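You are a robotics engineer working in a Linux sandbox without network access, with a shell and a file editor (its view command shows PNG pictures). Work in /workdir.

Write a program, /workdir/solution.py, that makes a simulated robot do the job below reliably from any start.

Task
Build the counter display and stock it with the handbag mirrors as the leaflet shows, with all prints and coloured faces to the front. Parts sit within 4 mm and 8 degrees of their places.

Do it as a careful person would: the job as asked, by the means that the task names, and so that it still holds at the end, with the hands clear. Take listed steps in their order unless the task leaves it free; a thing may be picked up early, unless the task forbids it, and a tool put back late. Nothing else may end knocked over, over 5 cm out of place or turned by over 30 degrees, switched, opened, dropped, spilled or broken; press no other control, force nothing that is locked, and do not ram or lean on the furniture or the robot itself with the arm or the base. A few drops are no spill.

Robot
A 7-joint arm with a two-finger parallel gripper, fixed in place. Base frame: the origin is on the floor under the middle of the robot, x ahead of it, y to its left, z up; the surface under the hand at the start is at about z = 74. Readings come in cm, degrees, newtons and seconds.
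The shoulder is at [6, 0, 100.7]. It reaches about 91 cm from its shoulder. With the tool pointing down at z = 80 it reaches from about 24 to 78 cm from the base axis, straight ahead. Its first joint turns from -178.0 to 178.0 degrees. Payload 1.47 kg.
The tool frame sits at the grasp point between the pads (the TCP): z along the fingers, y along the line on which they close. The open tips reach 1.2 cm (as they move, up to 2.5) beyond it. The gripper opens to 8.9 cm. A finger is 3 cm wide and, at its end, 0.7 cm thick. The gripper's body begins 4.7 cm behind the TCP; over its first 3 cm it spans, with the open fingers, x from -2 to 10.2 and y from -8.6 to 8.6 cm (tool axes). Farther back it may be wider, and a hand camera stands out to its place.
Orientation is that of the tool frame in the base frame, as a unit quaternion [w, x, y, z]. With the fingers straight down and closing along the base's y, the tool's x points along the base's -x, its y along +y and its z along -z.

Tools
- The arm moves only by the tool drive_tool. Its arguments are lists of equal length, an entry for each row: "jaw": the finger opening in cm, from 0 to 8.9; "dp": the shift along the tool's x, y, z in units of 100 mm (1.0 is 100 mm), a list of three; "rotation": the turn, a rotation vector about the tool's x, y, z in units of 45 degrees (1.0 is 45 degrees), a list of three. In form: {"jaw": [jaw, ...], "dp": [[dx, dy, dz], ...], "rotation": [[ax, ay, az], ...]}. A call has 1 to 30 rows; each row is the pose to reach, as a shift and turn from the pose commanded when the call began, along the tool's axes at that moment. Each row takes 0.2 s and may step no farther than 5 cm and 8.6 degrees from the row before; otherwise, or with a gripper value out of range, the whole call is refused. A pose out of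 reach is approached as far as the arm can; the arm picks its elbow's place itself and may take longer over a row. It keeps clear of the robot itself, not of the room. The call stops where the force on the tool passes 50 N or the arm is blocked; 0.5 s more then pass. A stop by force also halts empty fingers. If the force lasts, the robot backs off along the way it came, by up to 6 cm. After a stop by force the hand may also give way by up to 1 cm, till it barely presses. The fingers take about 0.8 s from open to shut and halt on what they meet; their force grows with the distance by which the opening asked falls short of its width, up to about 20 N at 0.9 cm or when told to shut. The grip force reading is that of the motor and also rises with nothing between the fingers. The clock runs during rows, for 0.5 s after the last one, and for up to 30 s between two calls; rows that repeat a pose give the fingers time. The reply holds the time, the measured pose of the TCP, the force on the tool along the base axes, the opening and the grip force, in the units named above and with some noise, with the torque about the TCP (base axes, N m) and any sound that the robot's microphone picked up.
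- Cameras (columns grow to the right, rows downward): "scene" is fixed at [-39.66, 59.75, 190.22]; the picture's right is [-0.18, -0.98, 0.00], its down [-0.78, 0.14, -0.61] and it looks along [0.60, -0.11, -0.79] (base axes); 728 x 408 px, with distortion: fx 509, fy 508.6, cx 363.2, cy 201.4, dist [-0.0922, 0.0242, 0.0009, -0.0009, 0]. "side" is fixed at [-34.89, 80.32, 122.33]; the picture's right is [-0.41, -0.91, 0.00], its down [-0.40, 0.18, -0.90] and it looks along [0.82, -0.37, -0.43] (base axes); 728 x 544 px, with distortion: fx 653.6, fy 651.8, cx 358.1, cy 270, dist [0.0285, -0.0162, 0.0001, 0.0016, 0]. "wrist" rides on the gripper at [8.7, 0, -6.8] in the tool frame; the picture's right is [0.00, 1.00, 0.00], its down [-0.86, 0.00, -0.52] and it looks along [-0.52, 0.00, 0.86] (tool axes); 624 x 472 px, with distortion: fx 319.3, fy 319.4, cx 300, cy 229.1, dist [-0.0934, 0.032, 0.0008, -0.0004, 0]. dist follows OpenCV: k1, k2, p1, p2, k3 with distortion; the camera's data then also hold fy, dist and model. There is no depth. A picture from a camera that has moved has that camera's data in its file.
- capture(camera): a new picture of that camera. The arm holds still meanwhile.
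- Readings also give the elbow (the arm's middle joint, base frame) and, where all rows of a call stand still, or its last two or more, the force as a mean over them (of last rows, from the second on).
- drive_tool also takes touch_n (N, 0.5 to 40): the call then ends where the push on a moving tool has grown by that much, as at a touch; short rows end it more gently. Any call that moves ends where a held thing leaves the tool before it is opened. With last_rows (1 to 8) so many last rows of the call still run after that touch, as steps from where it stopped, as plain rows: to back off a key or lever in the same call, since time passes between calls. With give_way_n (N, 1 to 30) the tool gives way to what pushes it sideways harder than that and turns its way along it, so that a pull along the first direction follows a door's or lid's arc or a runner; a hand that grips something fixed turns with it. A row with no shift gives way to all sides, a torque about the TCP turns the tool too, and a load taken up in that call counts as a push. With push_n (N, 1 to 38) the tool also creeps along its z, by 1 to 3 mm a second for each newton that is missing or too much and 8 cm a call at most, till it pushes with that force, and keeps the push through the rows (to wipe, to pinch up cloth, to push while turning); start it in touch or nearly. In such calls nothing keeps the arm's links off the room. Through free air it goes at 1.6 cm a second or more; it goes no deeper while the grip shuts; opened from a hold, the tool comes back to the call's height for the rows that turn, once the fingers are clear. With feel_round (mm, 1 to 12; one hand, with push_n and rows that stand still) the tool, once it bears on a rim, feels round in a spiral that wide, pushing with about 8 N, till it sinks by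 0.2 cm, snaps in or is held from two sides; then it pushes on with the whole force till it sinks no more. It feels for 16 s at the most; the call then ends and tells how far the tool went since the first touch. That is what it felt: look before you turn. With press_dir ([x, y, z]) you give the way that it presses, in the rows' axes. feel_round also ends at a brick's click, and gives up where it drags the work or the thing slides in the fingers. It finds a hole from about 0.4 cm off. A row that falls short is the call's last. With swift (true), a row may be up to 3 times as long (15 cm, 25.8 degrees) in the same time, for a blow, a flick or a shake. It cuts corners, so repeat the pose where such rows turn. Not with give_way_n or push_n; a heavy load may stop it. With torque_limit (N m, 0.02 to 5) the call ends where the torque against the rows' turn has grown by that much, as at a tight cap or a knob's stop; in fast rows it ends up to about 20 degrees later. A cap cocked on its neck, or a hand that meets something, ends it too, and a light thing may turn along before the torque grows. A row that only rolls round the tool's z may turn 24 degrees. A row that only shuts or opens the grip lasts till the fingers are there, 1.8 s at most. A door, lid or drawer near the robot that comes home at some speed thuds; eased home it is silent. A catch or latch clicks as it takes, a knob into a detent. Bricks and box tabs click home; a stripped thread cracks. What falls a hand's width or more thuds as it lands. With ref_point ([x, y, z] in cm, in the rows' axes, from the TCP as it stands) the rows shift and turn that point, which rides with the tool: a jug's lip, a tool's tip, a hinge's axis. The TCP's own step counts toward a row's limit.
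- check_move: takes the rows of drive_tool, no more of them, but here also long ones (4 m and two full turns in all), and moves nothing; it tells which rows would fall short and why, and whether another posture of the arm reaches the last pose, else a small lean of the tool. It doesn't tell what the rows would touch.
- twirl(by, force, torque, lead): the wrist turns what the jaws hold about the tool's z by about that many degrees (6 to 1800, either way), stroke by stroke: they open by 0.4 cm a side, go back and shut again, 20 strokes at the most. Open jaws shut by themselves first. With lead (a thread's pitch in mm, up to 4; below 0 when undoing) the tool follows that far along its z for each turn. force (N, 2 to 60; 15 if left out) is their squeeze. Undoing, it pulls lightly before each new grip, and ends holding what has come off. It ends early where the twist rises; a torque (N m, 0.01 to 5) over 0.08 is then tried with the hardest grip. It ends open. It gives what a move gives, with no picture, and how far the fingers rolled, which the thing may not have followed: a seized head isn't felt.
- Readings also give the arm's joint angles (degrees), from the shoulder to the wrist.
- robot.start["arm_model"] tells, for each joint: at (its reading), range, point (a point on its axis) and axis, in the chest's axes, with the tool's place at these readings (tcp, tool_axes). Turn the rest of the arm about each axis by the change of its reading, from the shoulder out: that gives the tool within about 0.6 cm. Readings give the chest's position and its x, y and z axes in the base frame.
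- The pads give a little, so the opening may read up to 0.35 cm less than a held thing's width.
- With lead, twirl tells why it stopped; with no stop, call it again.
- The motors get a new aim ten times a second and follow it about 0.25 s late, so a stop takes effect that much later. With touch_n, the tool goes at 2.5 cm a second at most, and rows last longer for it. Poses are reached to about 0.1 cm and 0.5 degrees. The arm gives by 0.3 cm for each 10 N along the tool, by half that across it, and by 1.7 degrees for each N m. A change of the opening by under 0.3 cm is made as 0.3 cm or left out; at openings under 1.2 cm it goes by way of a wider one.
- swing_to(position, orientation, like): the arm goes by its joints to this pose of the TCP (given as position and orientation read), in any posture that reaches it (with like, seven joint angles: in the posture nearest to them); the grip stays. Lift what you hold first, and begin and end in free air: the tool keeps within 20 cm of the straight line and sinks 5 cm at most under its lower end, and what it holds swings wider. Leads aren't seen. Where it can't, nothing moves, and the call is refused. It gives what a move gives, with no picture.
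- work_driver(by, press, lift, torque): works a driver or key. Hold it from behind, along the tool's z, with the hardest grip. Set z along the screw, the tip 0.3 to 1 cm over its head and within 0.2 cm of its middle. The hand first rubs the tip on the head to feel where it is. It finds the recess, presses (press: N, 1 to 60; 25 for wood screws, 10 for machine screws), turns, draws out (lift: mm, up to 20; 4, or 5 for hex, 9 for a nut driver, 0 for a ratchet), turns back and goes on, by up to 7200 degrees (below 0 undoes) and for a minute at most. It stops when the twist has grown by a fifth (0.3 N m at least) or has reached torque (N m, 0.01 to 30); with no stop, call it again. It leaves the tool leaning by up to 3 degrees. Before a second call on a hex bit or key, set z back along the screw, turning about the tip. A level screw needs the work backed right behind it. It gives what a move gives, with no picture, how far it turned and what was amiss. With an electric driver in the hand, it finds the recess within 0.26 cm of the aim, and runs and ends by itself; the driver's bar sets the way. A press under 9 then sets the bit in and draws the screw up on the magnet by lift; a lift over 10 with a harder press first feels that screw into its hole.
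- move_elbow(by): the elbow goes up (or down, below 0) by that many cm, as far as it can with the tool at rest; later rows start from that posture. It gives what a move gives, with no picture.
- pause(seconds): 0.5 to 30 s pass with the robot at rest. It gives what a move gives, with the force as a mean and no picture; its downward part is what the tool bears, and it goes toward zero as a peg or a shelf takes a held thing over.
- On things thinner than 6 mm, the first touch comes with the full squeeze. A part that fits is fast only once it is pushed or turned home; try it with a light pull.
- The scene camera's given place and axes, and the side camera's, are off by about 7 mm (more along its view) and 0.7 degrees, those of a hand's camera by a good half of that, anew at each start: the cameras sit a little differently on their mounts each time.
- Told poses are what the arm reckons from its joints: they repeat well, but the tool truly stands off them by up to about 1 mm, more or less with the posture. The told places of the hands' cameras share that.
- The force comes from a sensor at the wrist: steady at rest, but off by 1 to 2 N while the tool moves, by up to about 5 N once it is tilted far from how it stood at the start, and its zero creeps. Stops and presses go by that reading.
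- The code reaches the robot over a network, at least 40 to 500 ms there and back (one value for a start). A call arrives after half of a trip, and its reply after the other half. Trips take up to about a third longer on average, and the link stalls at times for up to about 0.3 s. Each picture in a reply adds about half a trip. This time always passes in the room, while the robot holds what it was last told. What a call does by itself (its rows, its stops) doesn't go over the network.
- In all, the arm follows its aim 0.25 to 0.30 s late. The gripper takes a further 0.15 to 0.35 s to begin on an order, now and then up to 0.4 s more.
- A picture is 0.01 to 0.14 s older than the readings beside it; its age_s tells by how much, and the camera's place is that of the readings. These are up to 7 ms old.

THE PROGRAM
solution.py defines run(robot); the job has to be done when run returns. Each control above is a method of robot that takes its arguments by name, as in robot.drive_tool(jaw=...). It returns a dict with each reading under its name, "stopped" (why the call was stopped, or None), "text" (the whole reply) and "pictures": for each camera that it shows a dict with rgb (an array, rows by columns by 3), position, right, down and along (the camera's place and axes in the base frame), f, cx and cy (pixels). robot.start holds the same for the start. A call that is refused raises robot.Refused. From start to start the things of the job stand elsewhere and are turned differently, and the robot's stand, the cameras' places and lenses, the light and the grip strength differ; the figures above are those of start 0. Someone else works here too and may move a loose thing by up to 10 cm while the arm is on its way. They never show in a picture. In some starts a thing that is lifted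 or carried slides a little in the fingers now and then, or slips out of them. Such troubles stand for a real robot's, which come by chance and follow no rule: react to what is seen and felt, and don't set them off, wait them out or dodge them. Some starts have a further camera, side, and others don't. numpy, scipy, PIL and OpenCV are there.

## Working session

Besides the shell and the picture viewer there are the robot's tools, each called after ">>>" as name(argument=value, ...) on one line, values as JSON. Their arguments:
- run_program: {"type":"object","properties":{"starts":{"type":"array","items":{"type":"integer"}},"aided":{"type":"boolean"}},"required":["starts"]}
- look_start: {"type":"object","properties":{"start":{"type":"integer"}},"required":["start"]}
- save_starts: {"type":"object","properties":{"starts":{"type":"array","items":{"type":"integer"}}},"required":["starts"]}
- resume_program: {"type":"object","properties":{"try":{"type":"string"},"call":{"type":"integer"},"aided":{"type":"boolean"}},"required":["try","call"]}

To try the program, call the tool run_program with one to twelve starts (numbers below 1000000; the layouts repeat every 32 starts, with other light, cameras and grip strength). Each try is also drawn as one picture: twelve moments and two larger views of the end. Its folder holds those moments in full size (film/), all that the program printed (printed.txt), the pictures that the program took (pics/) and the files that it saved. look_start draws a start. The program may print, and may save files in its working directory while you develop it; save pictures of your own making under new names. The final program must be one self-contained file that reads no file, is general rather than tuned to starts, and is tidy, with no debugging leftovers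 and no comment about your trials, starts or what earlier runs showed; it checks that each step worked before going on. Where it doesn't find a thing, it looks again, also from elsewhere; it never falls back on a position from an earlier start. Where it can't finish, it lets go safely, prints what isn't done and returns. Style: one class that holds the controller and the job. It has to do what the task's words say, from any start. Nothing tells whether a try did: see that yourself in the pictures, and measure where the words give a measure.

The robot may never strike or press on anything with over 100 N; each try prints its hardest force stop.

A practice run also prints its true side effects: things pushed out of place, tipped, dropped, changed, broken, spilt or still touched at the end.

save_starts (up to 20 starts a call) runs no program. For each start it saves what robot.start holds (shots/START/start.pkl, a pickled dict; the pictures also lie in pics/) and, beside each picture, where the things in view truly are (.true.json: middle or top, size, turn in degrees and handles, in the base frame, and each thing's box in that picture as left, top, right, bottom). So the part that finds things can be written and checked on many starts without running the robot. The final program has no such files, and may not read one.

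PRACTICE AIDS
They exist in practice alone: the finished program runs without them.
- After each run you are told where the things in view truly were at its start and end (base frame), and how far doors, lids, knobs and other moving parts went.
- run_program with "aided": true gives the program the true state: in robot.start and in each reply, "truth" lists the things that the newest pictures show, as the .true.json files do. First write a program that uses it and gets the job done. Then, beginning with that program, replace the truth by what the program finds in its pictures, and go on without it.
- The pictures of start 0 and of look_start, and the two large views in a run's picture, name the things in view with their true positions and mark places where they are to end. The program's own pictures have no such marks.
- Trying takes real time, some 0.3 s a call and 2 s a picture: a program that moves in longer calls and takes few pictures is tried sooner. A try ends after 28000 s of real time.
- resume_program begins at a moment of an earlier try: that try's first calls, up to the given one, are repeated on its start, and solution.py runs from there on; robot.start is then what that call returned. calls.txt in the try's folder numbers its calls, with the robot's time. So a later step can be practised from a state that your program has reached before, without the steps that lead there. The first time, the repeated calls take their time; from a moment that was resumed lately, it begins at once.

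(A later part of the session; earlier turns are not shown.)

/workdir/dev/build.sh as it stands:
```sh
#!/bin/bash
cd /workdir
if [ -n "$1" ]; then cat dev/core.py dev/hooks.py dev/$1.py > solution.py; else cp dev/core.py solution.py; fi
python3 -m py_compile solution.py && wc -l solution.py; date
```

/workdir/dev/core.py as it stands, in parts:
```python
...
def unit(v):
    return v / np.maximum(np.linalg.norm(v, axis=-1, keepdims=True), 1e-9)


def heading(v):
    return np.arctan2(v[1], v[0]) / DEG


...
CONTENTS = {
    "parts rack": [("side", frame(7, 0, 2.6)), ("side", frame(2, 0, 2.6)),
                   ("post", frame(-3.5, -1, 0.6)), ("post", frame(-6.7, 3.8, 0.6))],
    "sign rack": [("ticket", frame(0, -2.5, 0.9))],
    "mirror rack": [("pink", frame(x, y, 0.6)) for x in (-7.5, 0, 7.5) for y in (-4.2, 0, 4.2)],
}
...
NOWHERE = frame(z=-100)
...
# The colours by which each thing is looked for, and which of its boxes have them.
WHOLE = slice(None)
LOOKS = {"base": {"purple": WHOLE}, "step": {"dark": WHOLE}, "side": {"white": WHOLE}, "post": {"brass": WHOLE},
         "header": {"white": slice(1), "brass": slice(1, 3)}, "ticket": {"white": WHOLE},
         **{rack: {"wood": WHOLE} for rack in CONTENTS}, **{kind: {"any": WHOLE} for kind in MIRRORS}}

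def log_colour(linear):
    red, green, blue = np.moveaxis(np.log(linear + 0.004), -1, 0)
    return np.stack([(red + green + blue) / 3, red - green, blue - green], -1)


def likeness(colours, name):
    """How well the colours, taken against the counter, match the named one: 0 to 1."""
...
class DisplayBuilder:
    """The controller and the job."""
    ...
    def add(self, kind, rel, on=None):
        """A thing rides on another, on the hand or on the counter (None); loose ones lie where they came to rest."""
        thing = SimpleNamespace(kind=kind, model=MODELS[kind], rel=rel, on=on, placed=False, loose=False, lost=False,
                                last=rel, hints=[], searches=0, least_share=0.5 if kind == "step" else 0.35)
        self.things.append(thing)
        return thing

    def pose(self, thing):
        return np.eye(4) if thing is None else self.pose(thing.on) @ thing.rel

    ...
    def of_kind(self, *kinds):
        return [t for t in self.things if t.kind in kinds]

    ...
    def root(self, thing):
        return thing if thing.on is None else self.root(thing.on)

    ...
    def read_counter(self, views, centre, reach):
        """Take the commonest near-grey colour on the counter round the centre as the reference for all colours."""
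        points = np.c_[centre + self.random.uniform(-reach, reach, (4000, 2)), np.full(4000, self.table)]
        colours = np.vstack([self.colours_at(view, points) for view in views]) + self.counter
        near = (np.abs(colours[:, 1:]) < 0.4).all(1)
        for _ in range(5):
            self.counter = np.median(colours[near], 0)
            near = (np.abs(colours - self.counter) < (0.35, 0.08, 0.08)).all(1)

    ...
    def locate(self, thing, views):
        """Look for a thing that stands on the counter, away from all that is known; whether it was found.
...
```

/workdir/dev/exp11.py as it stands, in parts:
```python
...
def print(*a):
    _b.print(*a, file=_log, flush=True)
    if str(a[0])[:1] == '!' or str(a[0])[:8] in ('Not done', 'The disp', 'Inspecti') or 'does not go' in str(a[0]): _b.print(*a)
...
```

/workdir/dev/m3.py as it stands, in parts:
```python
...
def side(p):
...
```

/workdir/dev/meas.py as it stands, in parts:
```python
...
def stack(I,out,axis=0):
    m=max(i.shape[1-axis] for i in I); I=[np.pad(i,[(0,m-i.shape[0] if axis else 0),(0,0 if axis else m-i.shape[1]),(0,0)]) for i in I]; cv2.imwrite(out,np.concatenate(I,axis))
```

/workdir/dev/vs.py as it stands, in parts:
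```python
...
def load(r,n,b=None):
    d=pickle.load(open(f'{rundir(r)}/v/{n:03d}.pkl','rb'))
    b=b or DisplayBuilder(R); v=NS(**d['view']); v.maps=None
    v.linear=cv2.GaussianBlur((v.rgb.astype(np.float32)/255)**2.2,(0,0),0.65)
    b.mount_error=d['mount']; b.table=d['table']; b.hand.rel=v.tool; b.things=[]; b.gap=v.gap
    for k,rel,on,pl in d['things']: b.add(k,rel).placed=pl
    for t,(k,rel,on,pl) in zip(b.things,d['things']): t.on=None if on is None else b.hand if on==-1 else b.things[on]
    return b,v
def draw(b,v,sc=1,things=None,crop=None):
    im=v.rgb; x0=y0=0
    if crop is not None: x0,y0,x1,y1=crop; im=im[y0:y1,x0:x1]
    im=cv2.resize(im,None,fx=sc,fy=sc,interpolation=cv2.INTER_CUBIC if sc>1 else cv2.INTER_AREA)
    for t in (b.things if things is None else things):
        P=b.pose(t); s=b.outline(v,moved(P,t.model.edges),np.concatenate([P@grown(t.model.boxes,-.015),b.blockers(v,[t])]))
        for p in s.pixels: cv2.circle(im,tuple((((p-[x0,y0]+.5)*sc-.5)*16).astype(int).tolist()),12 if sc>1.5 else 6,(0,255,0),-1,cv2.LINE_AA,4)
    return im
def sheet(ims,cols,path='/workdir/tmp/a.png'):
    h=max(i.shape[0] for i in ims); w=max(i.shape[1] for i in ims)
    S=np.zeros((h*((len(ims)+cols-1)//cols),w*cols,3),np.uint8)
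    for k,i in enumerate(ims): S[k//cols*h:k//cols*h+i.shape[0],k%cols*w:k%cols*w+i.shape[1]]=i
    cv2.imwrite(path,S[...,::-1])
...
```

View /workdir/tmp/a.png

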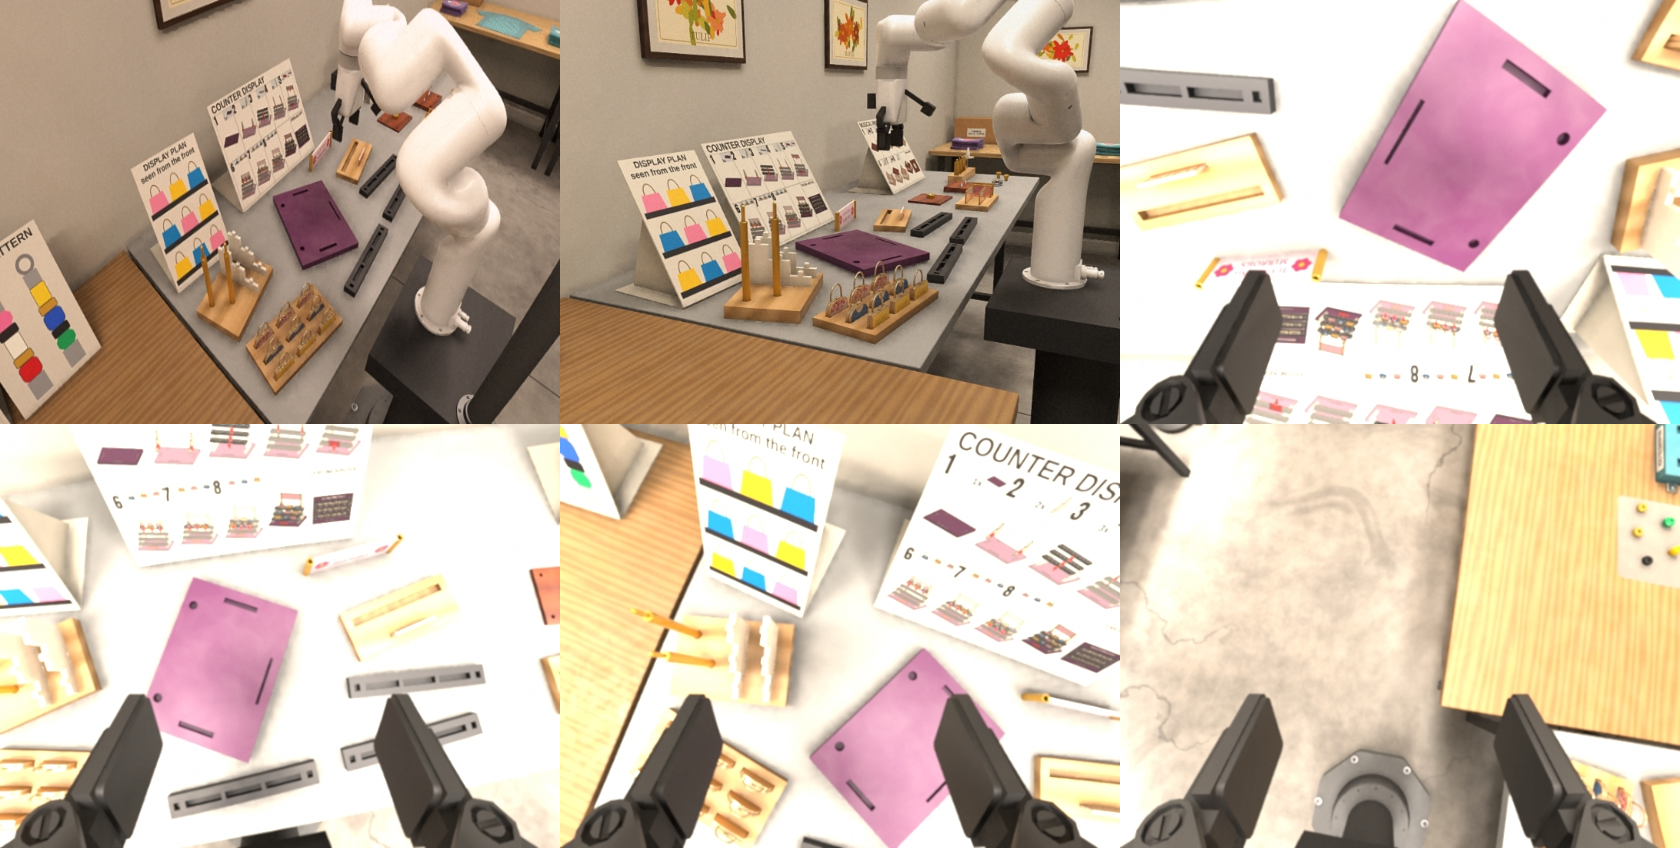

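>>> save_starts(starts=[181,1000,1001,1002,1003,1004,1005,1006,1007,1008,1009,1010,1011,1012,1013,1014,1015,1016,1017,1018])

```text
shots/181: start.pkl, pics/000_scene.true.json, pics/000_wrist.true.json, pics/000_side.true.json
shots/1000: start.pkl, pics/000_scene.true.json, pics/000_wrist.true.json, pics/000_side.true.json
shots/1001: start.pkl, pics/000_scene.true.json, pics/000_wrist.true.json, pics/000_side.true.json
shots/1002: start.pkl, pics/000_scene.true.json, pics/000_wrist.true.json, pics/000_side.true.json
shots/1003: start.pkl, pics/000_scene.true.json, pics/000_wrist.true.json, pics/000_side.true.json
shots/1004: start.pkl, pics/000_scene.true.json, pics/000_wrist.true.json, pics/000_side.true.json
shots/1005: start.pkl, pics/000_scene.true.json, pics/000_wrist.true.json, pics/000_side.true.json
shots/1006: start.pkl, pics/000_scene.true.json, pics/000_wrist.true.json, pics/000_side.true.json
shots/1007: start.pkl, pics/000_scene.true.json, pics/000_wrist.true.json, pics/000_side.true.json
shots/1008: start.pkl, pics/000_scene.true.json, pics/000_wrist.true.json, pics/000_side.true.json
shots/1009: start.pkl, pics/000_scene.true.json, pics/000_wrist.true.json, pics/000_side.true.json
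shots/1010: start.pkl, pics/000_scene.true.json, pics/000_wrist.true.json, pics/000_side.true.json
shots/1011: start.pkl, pics/000_scene.true.json, pics/000_wrist.true.json, pics/000_side.true.json
shots/1012: start.pkl, pics/000_scene.true.json, pics/000_wrist.true.json, pics/000_side.true.json
shots/1013: start.pkl, pics/000_scene.true.json, pics/000_wrist.true.json, pics/000_side.true.json
shots/1014: start.pkl, pics/000_scene.true.json, pics/000_wrist.true.json, pics/000_side.true.json
shots/1015: start.pkl, pics/000_scene.true.json, pics/000_wrist.true.json, pics/000_side.true.json
shots/1016: start.pkl, pics/000_scene.true.json, pics/000_wrist.true.json, pics/000_side.true.json
shots/1017: start.pkl, pics/000_scene.true.json, pics/000_wrist.true.json, pics/000_side.true.json
shots/1018: start.pkl, pics/000_scene.true.json, pics/000_wrist.true.json, pics/000_side.true.json
```

```bash
cd /workdir; cat > dev/expo.py <<'E'
import glob,cv2,numpy as np,sys
rows=[]
for d in sorted(glob.glob('/workdir/shots/*'),key=lambda d:int(d.split('/')[-1])):
    s=int(d.split('/')[-1])
    if s<int(sys.argv[1]): continue
    o=[s]
    for c in ('wrist','scene','side'):
        f=glob.glob(d+f'/pics/*{c}.png')
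        o.append(int(np.percentile(cv2.imread(f[0]).mean(2),70)) if f else -1)
    rows.append(o)
a=np.array(rows); print(len(a))
for k in (1,2,3):
    b=a[a[:,k]>0]; b=b[np.argsort(b[:,k])]; print(b[:5,[0,k]].tolist(), int(np.median(b[:,k])), b[-6:,[0,k]].tolist())
E
python3 dev/expo.py 0; df -h /workdir | tail -1
```

```text
52
[[15, 115], [27, 129], [1004, 130], [1015, 133], [1017, 133]] 159 [[1001, 185], [1000, 186], [29, 189], [1012, 191], [28, 192], [181, 254]]
[[10, 144], [1004, 147], [181, 154], [27, 154], [3, 158]] 171 [[12, 184], [24, 185], [1001, 188], [0, 189], [28, 193], [5, 194]]
[[27, 130], [15, 138], [1009, 139], [1017, 140], [1014, 145]] 169 [[11, 189], [1001, 189], [16, 190], [5, 190], [9, 208], [6, 215]]
/dev/vda        252G   24G   58G  29% /
```

>>> save_starts(starts=[1019,1020,1021,1022,1023,1024,1025,1026,1027,1028,1029,1030,1031,1032,1033,1034,1035,1036,1037,1038])

```text
shots/1019: start.pkl, pics/000_scene.true.json, pics/000_wrist.true.json, pics/000_side.true.json
shots/1020: start.pkl, pics/000_scene.true.json, pics/000_wrist.true.json, pics/000_side.true.json
shots/1021: start.pkl, pics/000_scene.true.json, pics/000_wrist.true.json, pics/000_side.true.json
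shots/1022: start.pkl, pics/000_scene.true.json, pics/000_wrist.true.json, pics/000_side.true.json
shots/1023: start.pkl, pics/000_scene.true.json, pics/000_wrist.true.json, pics/000_side.true.json
shots/1024: start.pkl, pics/000_scene.true.json, pics/000_wrist.true.json, pics/000_side.true.json
shots/1025: start.pkl, pics/000_scene.true.json, pics/000_wrist.true.json, pics/000_side.true.json
shots/1026: start.pkl, pics/000_scene.true.json, pics/000_wrist.true.json, pics/000_side.true.json
shots/1027: start.pkl, pics/000_scene.true.json, pics/000_wrist.true.json, pics/000_side.true.json
shots/1028: start.pkl, pics/000_scene.true.json, pics/000_wrist.true.json, pics/000_side.true.json
shots/1029: start.pkl, pics/000_scene.true.json, pics/000_wrist.true.json, pics/000_side.true.json
shots/1030: start.pkl, pics/000_scene.true.json, pics/000_wrist.true.json, pics/000_side.true.json
shots/1031: start.pkl, pics/000_scene.true.json, pics/000_wrist.true.json, pics/000_side.true.json
shots/1032: start.pkl, pics/000_scene.true.json, pics/000_wrist.true.json, pics/000_side.true.json
shots/1033: start.pkl, pics/000_scene.true.json, pics/000_wrist.true.json, pics/000_side.true.json
shots/1034: start.pkl, pics/000_scene.true.json, pics/000_wrist.true.json, pics/000_side.true.json
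shots/1035: start.pkl, pics/000_scene.true.json, pics/000_wrist.true.json, pics/000_side.true.json
shots/1036: start.pkl, pics/000_scene.true.json, pics/000_wrist.true.json, pics/000_side.true.json
shots/1037: start.pkl, pics/000_scene.true.json, pics/000_wrist.true.json, pics/000_side.true.json
shots/1038: start.pkl, pics/000_scene.true.json, pics/000_wrist.true.json, pics/000_side.true.json
```

>>> save_starts(starts=[1039,1040,1041,1042,1043,1044,1045,1046,1047,1048,1049,1050,1051,1052,1053,1054,1055,1056,1057,1058])

```text
shots/1039: start.pkl, pics/000_scene.true.json, pics/000_wrist.true.json, pics/000_side.true.json
shots/1040: start.pkl, pics/000_scene.true.json, pics/000_wrist.true.json, pics/000_side.true.json
shots/1041: start.pkl, pics/000_scene.true.json, pics/000_wrist.true.json, pics/000_side.true.json
shots/1042: start.pkl, pics/000_scene.true.json, pics/000_wrist.true.json, pics/000_side.true.json
shots/1043: start.pkl, pics/000_scene.true.json, pics/000_wrist.true.json, pics/000_side.true.json
shots/1044: start.pkl, pics/000_scene.true.json, pics/000_wrist.true.json, pics/000_side.true.json
shots/1045: start.pkl, pics/000_scene.true.json, pics/000_wrist.true.json, pics/000_side.true.json
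shots/1046: start.pkl, pics/000_scene.true.json, pics/000_wrist.true.json, pics/000_side.true.json
shots/1047: start.pkl, pics/000_scene.true.json, pics/000_wrist.true.json, pics/000_side.true.json
shots/1048: start.pkl, pics/000_scene.true.json, pics/000_wrist.true.json, pics/000_side.true.json
shots/1049: start.pkl, pics/000_scene.true.json, pics/000_wrist.true.json, pics/000_side.true.json
shots/1050: start.pkl, pics/000_scene.true.json, pics/000_wrist.true.json, pics/000_side.true.json
shots/1051: start.pkl, pics/000_scene.true.json, pics/000_wrist.true.json, pics/000_side.true.json
shots/1052: start.pkl, pics/000_scene.true.json, pics/000_wrist.true.json, pics/000_side.true.json
shots/1053: start.pkl, pics/000_scene.true.json, pics/000_wrist.true.json, pics/000_side.true.json
shots/1054: start.pkl, pics/000_scene.true.json, pics/000_wrist.true.json, pics/000_side.true.json
shots/1055: start.pkl, pics/000_scene.true.json, pics/000_wrist.true.json, pics/000_side.true.json
shots/1056: start.pkl, pics/000_scene.true.json, pics/000_wrist.true.json, pics/000_side.true.json
shots/1057: start.pkl, pics/000_scene.true.json, pics/000_wrist.true.json, pics/000_side.true.json
shots/1058: start.pkl, pics/000_scene.true.json, pics/000_wrist.true.json, pics/000_side.true.json
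```

>>> save_starts(starts=[1077,1109,1141,1173,1205,1237,1269,1301,1333,1365,1397,1429,1461,1493,1525,1557,1589,1621,1653,1685])

```text
shots/1077: start.pkl, pics/000_scene.true.json, pics/000_wrist.true.json, pics/000_side.true.json
shots/1109: start.pkl, pics/000_scene.true.json, pics/000_wrist.true.json, pics/000_side.true.json
shots/1141: start.pkl, pics/000_scene.true.json, pics/000_wrist.true.json, pics/000_side.true.json
shots/1173: start.pkl, pics/000_scene.true.json, pics/000_wrist.true.json, pics/000_side.true.json
shots/1205: start.pkl, pics/000_scene.true.json, pics/000_wrist.true.json, pics/000_side.true.json
shots/1237: start.pkl, pics/000_scene.true.json, pics/000_wrist.true.json, pics/000_side.true.json
shots/1269: start.pkl, pics/000_scene.true.json, pics/000_wrist.true.json, pics/000_side.true.json
shots/1301: start.pkl, pics/000_scene.true.json, pics/000_wrist.true.json, pics/000_side.true.json
shots/1333: start.pkl, pics/000_scene.true.json, pics/000_wrist.true.json, pics/000_side.true.json
shots/1365: start.pkl, pics/000_scene.true.json, pics/000_wrist.true.json, pics/000_side.true.json
shots/1397: start.pkl, pics/000_scene.true.json, pics/000_wrist.true.json, pics/000_side.true.json
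shots/1429: start.pkl, pics/000_scene.true.json, pics/000_wrist.true.json, pics/000_side.true.json
shots/1461: start.pkl, pics/000_scene.true.json, pics/000_wrist.true.json, pics/000_side.true.json
shots/1493: start.pkl, pics/000_scene.true.json, pics/000_wrist.true.json, pics/000_side.true.json
shots/1525: start.pkl, pics/000_scene.true.json, pics/000_wrist.true.json, pics/000_side.true.json
shots/1557: start.pkl, pics/000_scene.true.json, pics/000_wrist.true.json, pics/000_side.true.json
shots/1589: start.pkl, pics/000_scene.true.json, pics/000_wrist.true.json, pics/000_side.true.json
shots/1621: start.pkl, pics/000_scene.true.json, pics/000_wrist.true.json, pics/000_side.true.json
shots/1653: start.pkl, pics/000_scene.true.json, pics/000_wrist.true.json, pics/000_side.true.json
shots/1685: start.pkl, pics/000_scene.true.json, pics/000_wrist.true.json, pics/000_side.true.json
```

```bash
cd /workdir; python3 dev/expo.py 1019; python3 - <<'E'
import glob,cv2,numpy as np,pickle
for s in [21,181,1013,1045]+list(range(1077,1686,32)):
    st=pickle.load(open(f'shots/{s}/start.pkl','rb')); i=np.asarray(st['pictures']['wrist']['rgb'])
    print(s,np.round(st['position']).tolist(),int(np.percentile(i.mean(2),70)),end=' | ')
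E
```

```text
60
[[1057, 112], [1035, 123], [1049, 124], [1053, 125], [1043, 127]] 154 [[1039, 177], [1046, 182], [1109, 183], [1031, 183], [1048, 185], [1237, 185]]
[[1036, 140], [1035, 142], [1301, 142], [1057, 143], [1023, 148]] 168 [[1058, 183], [1050, 186], [1044, 194], [1109, 194], [1685, 208], [1077, 211]]
[[1043, 141], [1397, 144], [1058, 151], [1034, 152], [1037, 152]] 171 [[1046, 186], [1269, 187], [1023, 199], [1173, 200], [1048, 203], [1050, 211]]
21 [35.0, 37.0, 103.0] 150 | 181 [46.0, -8.0, 100.0] 254 | 1013 [46.0, -6.0, 107.0] 150 | 1045 [22.0, 35.0, 110.0] 167 | 1077 [38.0, 13.0, 105.0] 172 | 1109 [45.0, -0.0, 100.0] 183 | 1141 [34.0, 17.0, 109.0] 154 | 1173 [40.0, 24.0, 104.0] 176 | 1205 [47.0, -26.0, 100.0] 157 | 1237 [35.0, -13.0, 110.0] 185 | 1269 [41.0, 10.0, 105.0] 146 | 1301 [42.0, -20.0, 107.0] 157 | 1333 [50.0, 0.0, 107.0] 158 | 1365 [24.0, 36.0, 104.0] 135 | 1397 [38.0, 5.0, 109.0] 145 | 1429 [37.0, 13.0, 110.0] 165 | 1461 [41.0, -16.0, 102.0] 153 | 1493 [43.0, -16.0, 109.0] 166 | 1525 [40.0, 20.0, 108.0] 159 | 1557 [41.0, 1.0, 105.0] 170 | 1589 [46.0, -7.0, 103.0] 164 | 1621 [24.0, 29.0, 107.0] 156 | 1653 [39.0, 25.0, 106.0] 152 | 1685 [42.0, 0.0, 102.0] 172 | 
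```

```bash
cd /workdir; for s in 172 174 175; do echo == $s; awk '/== left side/,/== right side/' runs/044_start$s/log.txt | grep -v "fit base\|reply\|rack" | cut -c1-150 | awk 'NR<=4 || /side\*/ || /glide 0.1/ || /seated/' | awk '!/side\*/ || (c++%4)<2' | head -24; done
```

```text
== 172
== left side t 75.2
 plan side -> left side cost 1.11 pinch [0.0, 2.9, 5.2] w 0.8 gcost 0 look [-0.   -0.94 -0.34] z [ 0.    0.34 -0.94] worldz [ 0.34  0.05 -0.94] -> [-0
   fit side+0 v[13] share 0.93 n 199 d [0.02, 0.01, 0.0, 0.16, -0.23, -0.16] 0.2s
     glide 0.5 {'touch_n': 6} err [0.0, 0.02, 0.04, 0.04, -0.01, -0.07] F [-0.1  0.   0.3]
   fit side*+0 v[15] share 0.71 n 135 d [0.02, 0.0, -0.0, 0.18, -0.07, -0.05] 0.5s
   fit side*+0 v[15] share 0.73 n 135 d [0.05, -0.0, -0.63, 0.19, -0.12, -0.0] 0.1s
   fit side*+0 v[16] share 0.74 n 135 d [0.01, -0.01, 0.01, 0.12, 0.17, -0.07] 0.1s
   fit side*+0 v[16] share 0.72 n 135 d [0.05, -0.02, -0.61, 0.05, -0.26, 0.01] 0.1s
   fit side*+0 v[17] share 0.75 n 135 d [0.01, -0.01, 0.01, 0.12, 0.17, -0.07] 0.1s
   fit side*+0 v[17] share 0.72 n 135 d [0.02, -0.0, -0.59, 0.15, -0.49, -0.05] 0.1s
     glide 0.1 {'touch_n': 5} err [0.01, -0.08, 1.59, -0.19, 0.35, 0.17] F [-0.5 -0.1 -0.3]
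   fit side*+0 v[18] share 0.73 n 135 d [0.01, -0.01, 0.01, 0.14, 0.14, -0.05] 0.0s
   fit side*+0 v[18] share 0.72 n 135 d [0.05, -0.01, -0.61, 0.13, -0.22, -0.02] 0.0s
     glide 0.1 {'touch_n': 5} err [0.03, -0.07, 1.63, -0.02, 0.18, 0.11] F [-0.5 -0.4  0.4]
   fit side*+0 v[19] share 0.74 n 135 d [0.01, -0.01, 0.01, 0.14, 0.17, -0.05] 0.0s
   fit side*+0 v[19] share 0.70 n 135 d [0.02, -0.0, -0.59, 0.18, -0.48, -0.01] 0.1s
     glide 0.1 {'touch_n': 5} err [0.02, -0.14, 1.62, -0.07, 0.18, 0.1] F [-0.3 -0.4  0.5]
   fit side*+0 v[20] share 0.75 n 135 d [0.01, -0.01, 0.01, 0.13, 0.18, -0.07] 0.0s
   fit side*+0 v[20] share 0.71 n 135 d [0.05, -0.01, -0.61, 0.14, -0.22, -0.04] 0.1s
     glide 0.1 {'touch_n': 5} err [0.01, -0.11, 0.74, -0.09, 0.23, 0.05] F [-0.2  0.3  0.7]
     seated [-0.04, 0.2, -0.06, 0.22, -0.19, 0.0]
== 174
== left side t 72.9
 plan side -> left side cost 1.12 pinch [0.0, 2.9, 5.2] w 0.8 gcost 0 look [-0.   -0.94 -0.34] z [ 0.    0.34 -0.94] worldz [ 0.34 -0.02 -0.94] -> [ 0
   fit side+0 v[13] share 0.79 n 145 d [0.01, 0.01, -0.02, 0.19, -0.08, -0.05] 0.2s
     glide 0.5 {'touch_n': 6} err [0.05, -0.04, 0.01, 0.02, 0.08, 0.05] F [0.  0.2 0.1]
   fit side*+0 v[15] share 0.60 n 86 d [0.04, 0.05, -0.0, 0.28, 0.04, -0.02] 0.2s
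   fit side*+0 v[15] share 0.69 n 84 d [0.06, 0.04, -0.67, 0.25, -0.05, 0.11] 0.0s
   fit side*+0 v[16] share 0.58 n 84 d [0.01, 0.04, -0.01, 0.07, 0.18, -0.06] 0.0s
   fit side*+0 v[16] share 0.63 n 84 d [0.09, 0.04, -0.75, 0.15, 0.12, 0.01] 0.0s
   fit side*+0 v[17] share 0.56 n 87 d [0.02, 0.04, -0.01, 0.1, 0.01, -0.03] 0.1s
   fit side*+0 v[17] share 0.63 n 87 d [0.07, 0.04, -0.67, 0.1, -0.61, 0.01] 0.0s
     glide 0.1 {'touch_n': 5} err [0.03, -0.01, 1.6, 0.17, 0.31, 0.22] F [-1.1  0.4  0. ]
   fit side*+0 v[18] share 0.58 n 84 d [0.03, 0.04, -0.01, -0.12, 0.03, 0.0] 0.0s
   fit side*+0 v[18] share 0.63 n 87 d [0.11, 0.03, -0.75, -0.12, -0.8, 0.1] 0.0s
     glide 0.1 {'touch_n': 5} err [0.03, -0.03, 1.67, -0.03, -0.2, 0.13] F [-0.8  0.4  0.6]
   fit side*+0 v[19] share 0.57 n 84 d [0.02, 0.03, -0.01, -0.11, 0.11, 0.03] 0.2s
   fit side*+0 v[19] share 0.63 n 87 d [0.11, 0.03, -0.75, -0.13, -0.77, 0.07] 0.1s
     glide 0.1 {'touch_n': 5} err [0.08, 0.06, 1.65, -0.07, 0.01, 0.16] F [-0.5  0.5  0.5]
   fit side*+0 v[20] share 0.57 n 87 d [0.02, 0.04, -0.01, -0.14, 0.02, -0.03] 0.0s
   fit side*+0 v[20] share 0.63 n 87 d [0.11, 0.03, -0.75, -0.13, -0.77, 0.01] 0.0s
     glide 0.1 {'touch_n': 5} err [-0.01, -0.01, 0.78, 0.08, -0.01, 0.16] F [-0.9  0.   0.9]
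     seated [0.0, 0.1, -0.03, 0.17, 0.04, 0.21]
== 175
== left side t 89.6
 plan side -> left side cost 1.11 pinch [0.0, 2.9, 5.2] w 0.8 gcost 0 look [-0.   -0.94 -0.34] z [ 0.    0.34 -0.94] worldz [ 0.34 -0.01 -0.94] -> [-0
   fit side+0 v[13] share 0.90 n 208 d [0.01, 0.0, -0.0, 0.03, -0.14, -0.17] 0.2s
     glide 0.5 {'touch_n': 6} err [-0.04, -0.09, -0.01, 0.06, 0.1, 0.19] F [-0.5  0.2  0.2]
   fit side*+0 v[15] share 0.78 n 103 d [0.04, -0.02, -0.0, -0.17, -0.03, 0.14] 0.2s
   fit side*+0 v[15] share 0.78 n 103 d [0.05, -0.02, -0.59, -0.19, 0.13, 0.09] 0.1s
   fit side*+0 v[16] share 0.70 n 103 d [0.03, -0.02, 0.02, -0.14, -0.14, 0.12] 0.0s
   fit side*+0 v[16] share 0.72 n 103 d [0.03, -0.02, -0.58, -0.19, -0.36, 0.08] 0.0s
   fit side*+0 v[17] share 0.76 n 103 d [0.03, -0.01, 0.02, -0.15, -0.11, 0.11] 0.0s
   fit side*+0 v[17] share 0.70 n 101 d [0.07, -0.02, -0.58, -0.15, 0.51, 0.11] 0.0s
     glide 0.1 {'touch_n': 5} err [0.03, 0.04, 1.65, 0.02, 0.04, -0.07] F [-0.1  1.1  1.1]
   fit side*+0 v[18] share 0.76 n 103 d [0.03, -0.01, 0.02, -0.17, -0.16, 0.14] 0.1s
   fit side*+0 v[18] share 0.70 n 101 d [0.07, -0.02, -0.58, -0.15, 0.53, 0.14] 0.0s
     glide 0.1 {'touch_n': 5} err [0.03, 0.03, 1.68, 0.01, -0.0, -0.11] F [-0.2  1.   1.1]
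   fit side*+0 v[19] share 0.75 n 104 d [0.03, -0.01, 0.01, -0.14, -0.17, 0.15] 0.0s
   fit side*+0 v[19] share 0.72 n 101 d [0.07, -0.02, -0.58, -0.15, 0.75, 0.14] 0.1s
     glide 0.1 {'touch_n': 5} err [0.05, 0.0, 1.7, -0.1, 0.02, -0.22] F [0.1 0.6 0.7]
   fit side*+0 v[20] share 0.73 n 104 d [0.03, -0.01, 0.01, -0.13, -0.11, 0.15] 0.0s
   fit side*+0 v[20] share 0.74 n 101 d [0.07, -0.01, -0.58, -0.19, 0.47, 0.11] 0.0s
     glide 0.1 {'touch_n': 5} err [0.0, 0.05, 0.88, -0.04, -0.07, 0.14] F [-0.2  0.4  1.2]
     seated [0.01, 0.17, 0.07, -0.09, -0.1, 0.13]
```

```bash
cd /workdir; for f in runs/044_start*/log.txt; do python3 - $f <<'E'
import sys,re
t=open(sys.argv[1]).read(); o=sys.argv[1][14:17]
for m in re.finditer(r'== (left|right) side.*?plan side.*?pinch (\[.*?\]).*? z (\[.*?\]).*?seated (\[.*?\])\n(.*?)\n==',t,re.S):
    seg=m.group(0); n=seg.count('glide 0.1'); after=re.findall(r'fit side\+0.*?d (\[.*?\])',m.group(5))
    o+=f" | {m.group(1)[0]} {m.group(2)[6:-1]} z{m.group(3)[-12:]} n{n} y{eval(m.group(4))[1]} after {eval(after[0])[1] if after else ''}"
print(o)
E
done
```

```text
172 | l 2.9, 5.2 z 0.34 -0.94] n4 y0.2 after 0.05
173 | l 2.9, 5.2 z 0.34 -0.94] n1 y0.01 after 0.02
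174 | l 2.9, 5.2 z 0.34 -0.94] n4 y0.1 after 0.01
175 | l 2.9, 5.2 z 0.34 -0.94] n4 y0.17 after -0.0
176 | l 4.2, 6.9 z-0.  0. -1.] n2 y-0.09 after 0.01
177 | l 2.9, 5.2 z 0.34 -0.94] n1 y0.04 after 0.02
178 | l 4.2, 6.9 z-0.  0. -1.] n1 y-0.02 after 0.02
179 | l 2.9, 5.2 z 0.34 -0.94] n1 y0.05 after 0.01
180 | l 2.9, 5.2 z 0.34 -0.94] n1 y0.0 after -0.03
181
182 | l 2.9, 5.2 z 0.34 -0.94] n1 y0.02 after 0.0
183 | l 2.9, 5.2 z 0.34 -0.94] n1 y-0.04 after 0.01
```

```bash
cd /workdir/dev; cat > t_ox.py <<'E'
"""offline survey on the overview pictures of a run, optionally with a gain: t_ox.py RUN_START [gain] [first] [count]"""
from vs import *
np.set_printoptions(precision=2,suppress=True,linewidth=190)
def gained(v,g):
    if g!=1:
        v.rgb=(255*np.clip((v.rgb/255.)**2.2*g,0,1)**(1/2.2)).round().astype(np.uint8)
        v.linear=cv2.GaussianBlur((v.rgb.astype(np.float32)/255)**2.2,(0,0),0.65)
    return v
r=sys.argv[1]; g=float(sys.argv[2]) if len(sys.argv)>2 else 1; first=int(sys.argv[3]) if len(sys.argv)>3 else 0; cnt=int(sys.argv[4]) if len(sys.argv)>4 else 6
views=[load(r,n)[1] for n in range(first,first+cnt)]
if g<0: g=-g/np.median(views[2].linear[:300,:,1]); print('gain',round(g,2))
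views=[gained(v,g) for v in views]
ref=load(r,12)[0] if '181' not in r else None
b=DisplayBuilder(R); b.things=[]; b.read_counter(views,np.array([55,5]),25); 
fit0=b.fit; shares=[]
def fit(*a,**k):
    f=fit0(*a,**k); shares.append(f); return f
b.fit=fit; prop0=b.propose; props=[]
def propose(*a):
    p=prop0(*a); props[:]=p; return p
b.propose=propose
for kind in ("base","leaflet","plan","parts rack","mirror rack","sign rack","step","step","step","header"):
    t=b.add(kind,NOWHERE); shares.clear()
    for part,rel in CONTENTS.get(kind,()): b.add(part,rel,t)
    ok=b.locate(t,views)
    err=min(np.linalg.norm(u.rel[:2,3]*0+ref.pose(u)[:2,3]-t.rel[:2,3]) for u in ref.of_kind(kind)) if ref and ref.of_kind(kind) else np.nan
    best=sorted(shares,key=lambda f:-f.share*min(1,f.count/60))[:3]
    print(kind,ok,t.rel[:2,3],round(heading(t.rel[:,0])),f'err {err:.1f}','props',[(round(float(s),2),p[:2,3].round().tolist()) for s,p in props[:3]],'fits',[(round(f.share,2),f.count,f.pose[:2,3].round().tolist()) for f in best])
    if kind=='base': b.base=t; b.read_counter(views,t.rel[:2,3]+4*unit(t.rel[:2,3]),20); print('counter',b.counter)
b.things=[t for t in b.things if b.root(t).rel is not NOWHERE]
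sheet([draw(b,v,1) for v in views[:4]],2)
E
python3 - <<'E'
s=open('core.py').read()
a='''def log_colour(linear):
    red, green, blue = np.moveaxis(np.log(linear + 0.004), -1, 0)
    return np.stack([(red + green + blue) / 3, red - green, blue - green], -1)
'''
b='''def log_colour(linear):
    """Log brightness, red / green and blue / green. Burnt-out red is guessed as for a warm colour."""
    red, green, blue = np.moveaxis(np.log(linear + 0.004), -1, 0)
    red = np.where(red > BURNT, np.maximum(red, green + np.minimum(0.6 * (green - blue), 0.7)), red)
    return np.stack([(red + green + blue) / 3 + 0.3 * (blue > BURNT), red - green, blue - green], -1)
'''
assert a in s; s=s.replace(a,b).replace('WHOLE = slice(None)\n','WHOLE = slice(None)\nBURNT = -0.04\n')
a='''        near = (np.abs(colours[:, 1:]) < 0.4).all(1)
'''
b='''        colours[:, 0] = np.minimum(colours[:, 0], BURNT)
        near = (np.abs(colours[:, 1:]) < 0.4).all(1)
'''
assert a in s; s=s.replace(a,b)
open('core.py','w').write(s)
E
python3 t_ox.py 044_181 | cut -c1-260
```

```text
base True [49.83  0.76] -28 err nan props [(0.89, [50.0, 2.0])] fits [(np.float64(0.94), 914, [50.0, 1.0]), (np.float64(0.64), 903, [49.0, 1.0]), (np.float64(0.56), 855, [49.0, 1.0])]
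counter [-0.04  0.   -0.  ]
leaflet True [70.58 -7.11] -91 err nan props [(0.84, [70.0, -8.0]), (0.5, [86.0, -12.0])] fits [(np.float64(0.68), 263, [71.0, -7.0]), (np.float64(0.2), 197, [85.0, -11.0])]
plan True [65.69 35.31] -96 err nan props [(0.77, [66.0, 36.0])] fits [(np.float64(0.75), 181, [66.0, 35.0])]
parts rack True [53.52 33.88] -75 err nan props [(0.64, [32.0, 30.0]), (0.61, [54.0, 34.0]), (0.57, [17.0, 56.0])] fits [(np.float64(0.59), 2244, [54.0, 34.0]), (np.float64(0.22), 1426, [33.0, 29.0]), (np.float64(0.22), 2369, [53.0, 34.0])]
mirror rack True [33.74 30.93] -100 err nan props [(0.81, [34.0, 30.0]), (0.57, [19.0, 55.0]), (0.53, [65.0, 82.0])] fits [(np.float64(0.67), 2587, [34.0, 31.0]), (np.float64(0.39), 2397, [30.0, 32.0]), (np.float64(0.38), 2525, [32.0, 24.0])]
sign rack True [ 52.96 -33.23] -78 err nan props [(0.61, [53.0, -33.0]), (0.57, [66.0, 82.0]), (0.55, [18.0, 54.0])] fits [(np.float64(0.71), 970, [53.0, -33.0]), (np.float64(0.47), 576, [35.0, -70.0]), (np.float64(0.42), 950, [53.0, -33.0])]
step True [28.94 -0.07] 93 err nan props [(0.79, [30.0, 0.0]), (0.76, [41.0, -33.0]), (0.69, [32.0, -30.0])] fits [(np.float64(0.95), 437, [29.0, -0.0]), (np.float64(0.91), 392, [31.0, -30.0]), (np.float64(0.9), 574, [41.0, -33.0])]
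step True [ 41.   -33.13] 85 err nan props [(0.76, [41.0, -33.0]), (0.69, [31.0, -30.0]), (0.53, [-1.0, 22.0])] fits [(np.float64(0.91), 392, [31.0, -30.0]), (np.float64(0.9), 574, [41.0, -33.0]), (np.float64(0.67), 468, [42.0, -26.0])]
step True [ 31.17 -29.89] -87 err nan props [(0.66, [31.0, -30.0]), (0.5, [-0.0, 22.0]), (0.42, [32.0, -38.0])] fits [(np.float64(0.91), 392, [31.0, -30.0]), (np.float64(0.55), 360, [32.0, -37.0]), (np.float64(0.22), 273, [-0.0, 23.0])]
header True [ 65.38 -26.1 ] -83 err nan props [(0.57, [65.0, -26.0]), (0.35, [70.0, -2.0])] fits [(np.float64(0.5), 514, [65.0, -26.0]), (np.float64(0.34), 410, [71.0, -1.0])]
```

View /workdir/tmp/a.png

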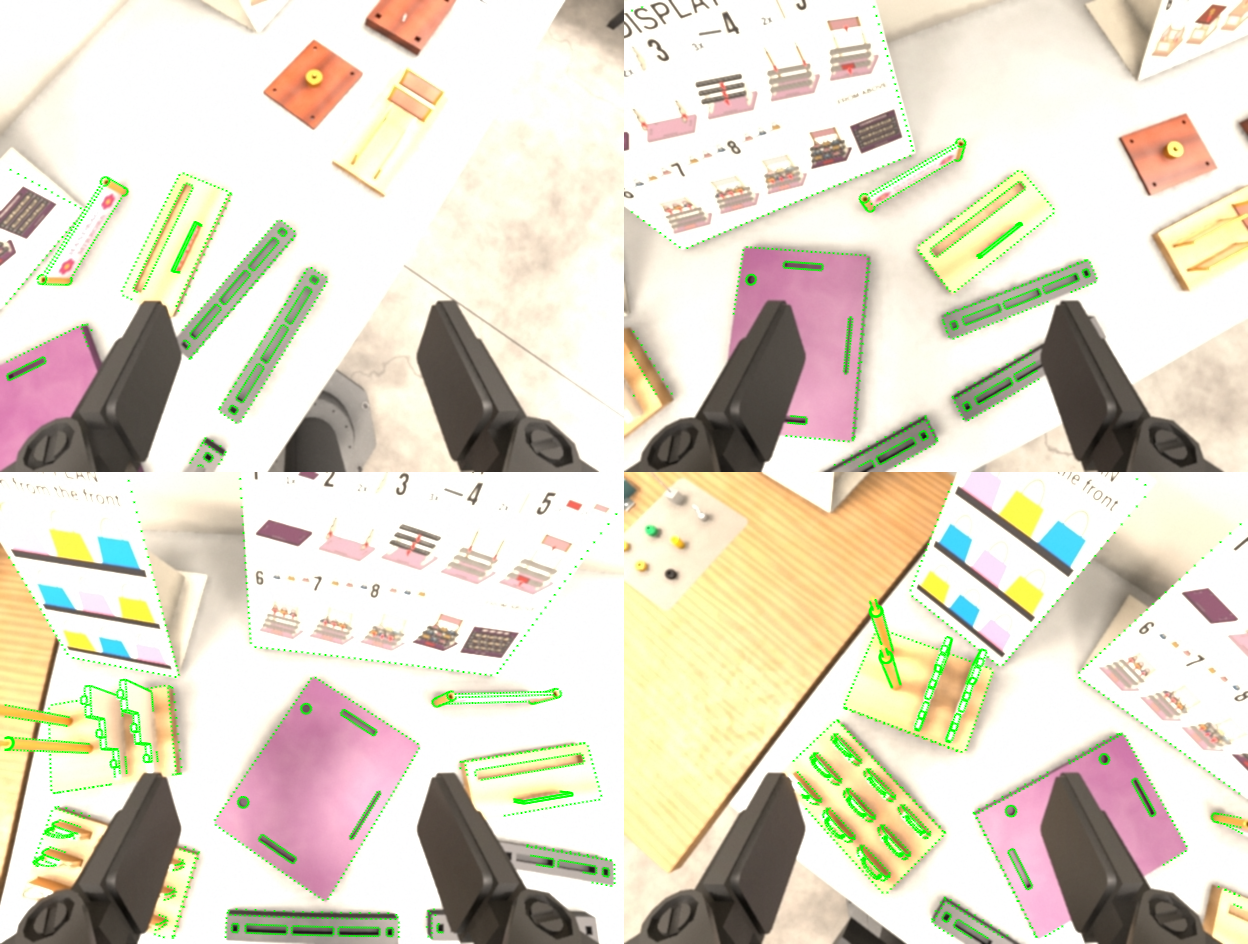

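```bash
cd /workdir; dev/build.sh exp8
```

```text
1963 solution.py
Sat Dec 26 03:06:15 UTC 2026
```

>>> run_program(starts=[181], aided=true)

```text
start 181: the program ran to its end; ended at 1120 s after 534 calls; force stops 0; side effects: none; picture: runs/049_start181/film.png
truly, at the start (base frame, cm): display base middle [49.8, 0.7, 75.0], turned -29.0 degrees; stepped side middle [53.9, 31.9, 80.4], turned -76.0 degrees; sign post middle [51.6, 36.9, 84.3], turned 104.0 degrees; stepped side middle [55.2, 27.0, 80.4], turned -76.0 degrees; sign post middle [55.5, 41.2, 84.3], turned 104.0 degrees; slotted step middle [28.9, -0.1, 74.9], turned 93.0 degrees; slotted step middle [31.1, -29.9, 74.9], turned -87.0 degrees; slotted step middle [40.9, -33.2, 74.9], turned -95.0 degrees; header sign middle [65.2, -26.2, 76.7], turned -83.0 degrees; price ticket middle [50.4, -33.9, 76.5], turned -78.0 degrees; handbag mirror middle [30.8, 39.0, 77.6], turned -100.0 degrees; handbag mirror middle [35.0, 38.2, 77.6], turned -100.0 degrees; handbag mirror middle [39.1, 37.5, 77.6], turned -100.0 degrees; handbag mirror middle [33.7, 30.9, 77.6], turned -100.0 degrees; handbag mirror middle [37.8, 30.1, 77.6], turned -100.0 degrees; handbag mirror middle [29.5, 31.6, 77.6], turned -100.0 degrees
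truly, at the end (base frame, cm): display base middle [49.8, 0.7, 75.0], turned -29.0 degrees; stepped side middle [59.7, -4.6, 80.1], turned -28.0 degrees; sign post middle [46.1, 11.8, 84.4], turned -89.0 degrees; stepped side middle [39.9, 6.1, 80.1], turned -29.0 degrees; sign post middle [61.0, 3.7, 84.4], turned 1.0 degrees; slotted step middle [51.9, 4.4, 85.0], turned 152.0 degrees; slotted step middle [49.9, 0.7, 82.0], turned -29.0 degrees; slotted step middle [47.9, -2.9, 79.0], turned -29.0 degrees; header sign middle [53.5, 7.7, 93.9], turned -29.0 degrees; price ticket middle [45.9, -6.5, 76.8], turned -28.0 degrees; handbag mirror middle [52.0, 4.4, 87.7], turned -28.0 degrees; handbag mirror middle [57.8, 1.3, 87.7], turned -28.0 degrees; handbag mirror middle [46.1, 7.6, 87.7], turned -29.0 degrees; handbag mirror middle [44.0, 4.0, 84.7], turned -28.0 degrees; handbag mirror middle [49.9, 0.7, 84.7], turned -28.0 degrees; handbag mirror middle [55.9, -2.5, 84.7], turned -29.0 degrees
The display is built and stocked.
! t 1120.2 views 131
```

```bash
cd /workdir; python3 dev/st.py 45 | cut -c1-230; grep -n "face\|front" runs/045_start181/log.txt | head -30 | cut -c1-200; python3 dev/vs.py 045_181 "[10,11,12,13]" 2 1 0; sed -n 80,120p dev/hooks.py
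```

```text
        if getattr(self, 'quiet', 0): return r
        print(f"   fit {th.kind}{'*' if th.on is self.hand else ''}+{len(group)-1} v{[getattr(v,'n',-1) for v in views]} share {r.share:.2f} n {r.count} d {p6(inv(ax) @ r.pose @ inv(before) @ ax)} {time.time()-t0:.1f}s")
        return r
    def locate(self, thing, views, *a, **k):
        self.quiet = 1; t0 = time.time(); r = super().locate(thing, views, *a, **k); self.quiet = 0
        print('  locate', thing.kind, r, p6(thing.rel), f'{time.time()-t0:.1f}s'); return r

import builtins as _b, sys as _s
_log = open('log.txt', 'w')
def print(*a):
    _b.print(*a, file=_log, flush=True)
    if str(a[0])[:1] == '!' or str(a[0])[:8] in ('Not done', 'The disp'): _b.print(*a)grep: runs/045_start181/log.txt: No such file or directory
Traceback (most recent call last):
  File "/workdir/dev/vs.py", line 37, in <module>
    b,v=load(a[1],n); im=draw(b,v,sc,None if ov else [],crop); im=np.ascontiguousarray(im)
        ~~~~^^^^^^^^
  File "/workdir/dev/vs.py", line 12, in load
    d=pickle.load(open(f'{rundir(r)}/v/{n:03d}.pkl','rb'))
                          ~~~~~~^^^
  File "/workdir/dev/vs.py", line 10, in rundir
    r=str(r).split('_'); return sorted(glob.glob(f'/workdir/runs/{int(r[0]):03d}_start'+(r[1] if len(r)>1 else '*')))[0]
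                                ~~~~~~~~~~~~~~~~~~~~~~~~~~~~~~~~~~~~~~~~~~~~~~~~~~~~~~~~~~~~~~~~~~~~~~~~~~~~~~~~~~~~~^^^
IndexError: list index out of range
```

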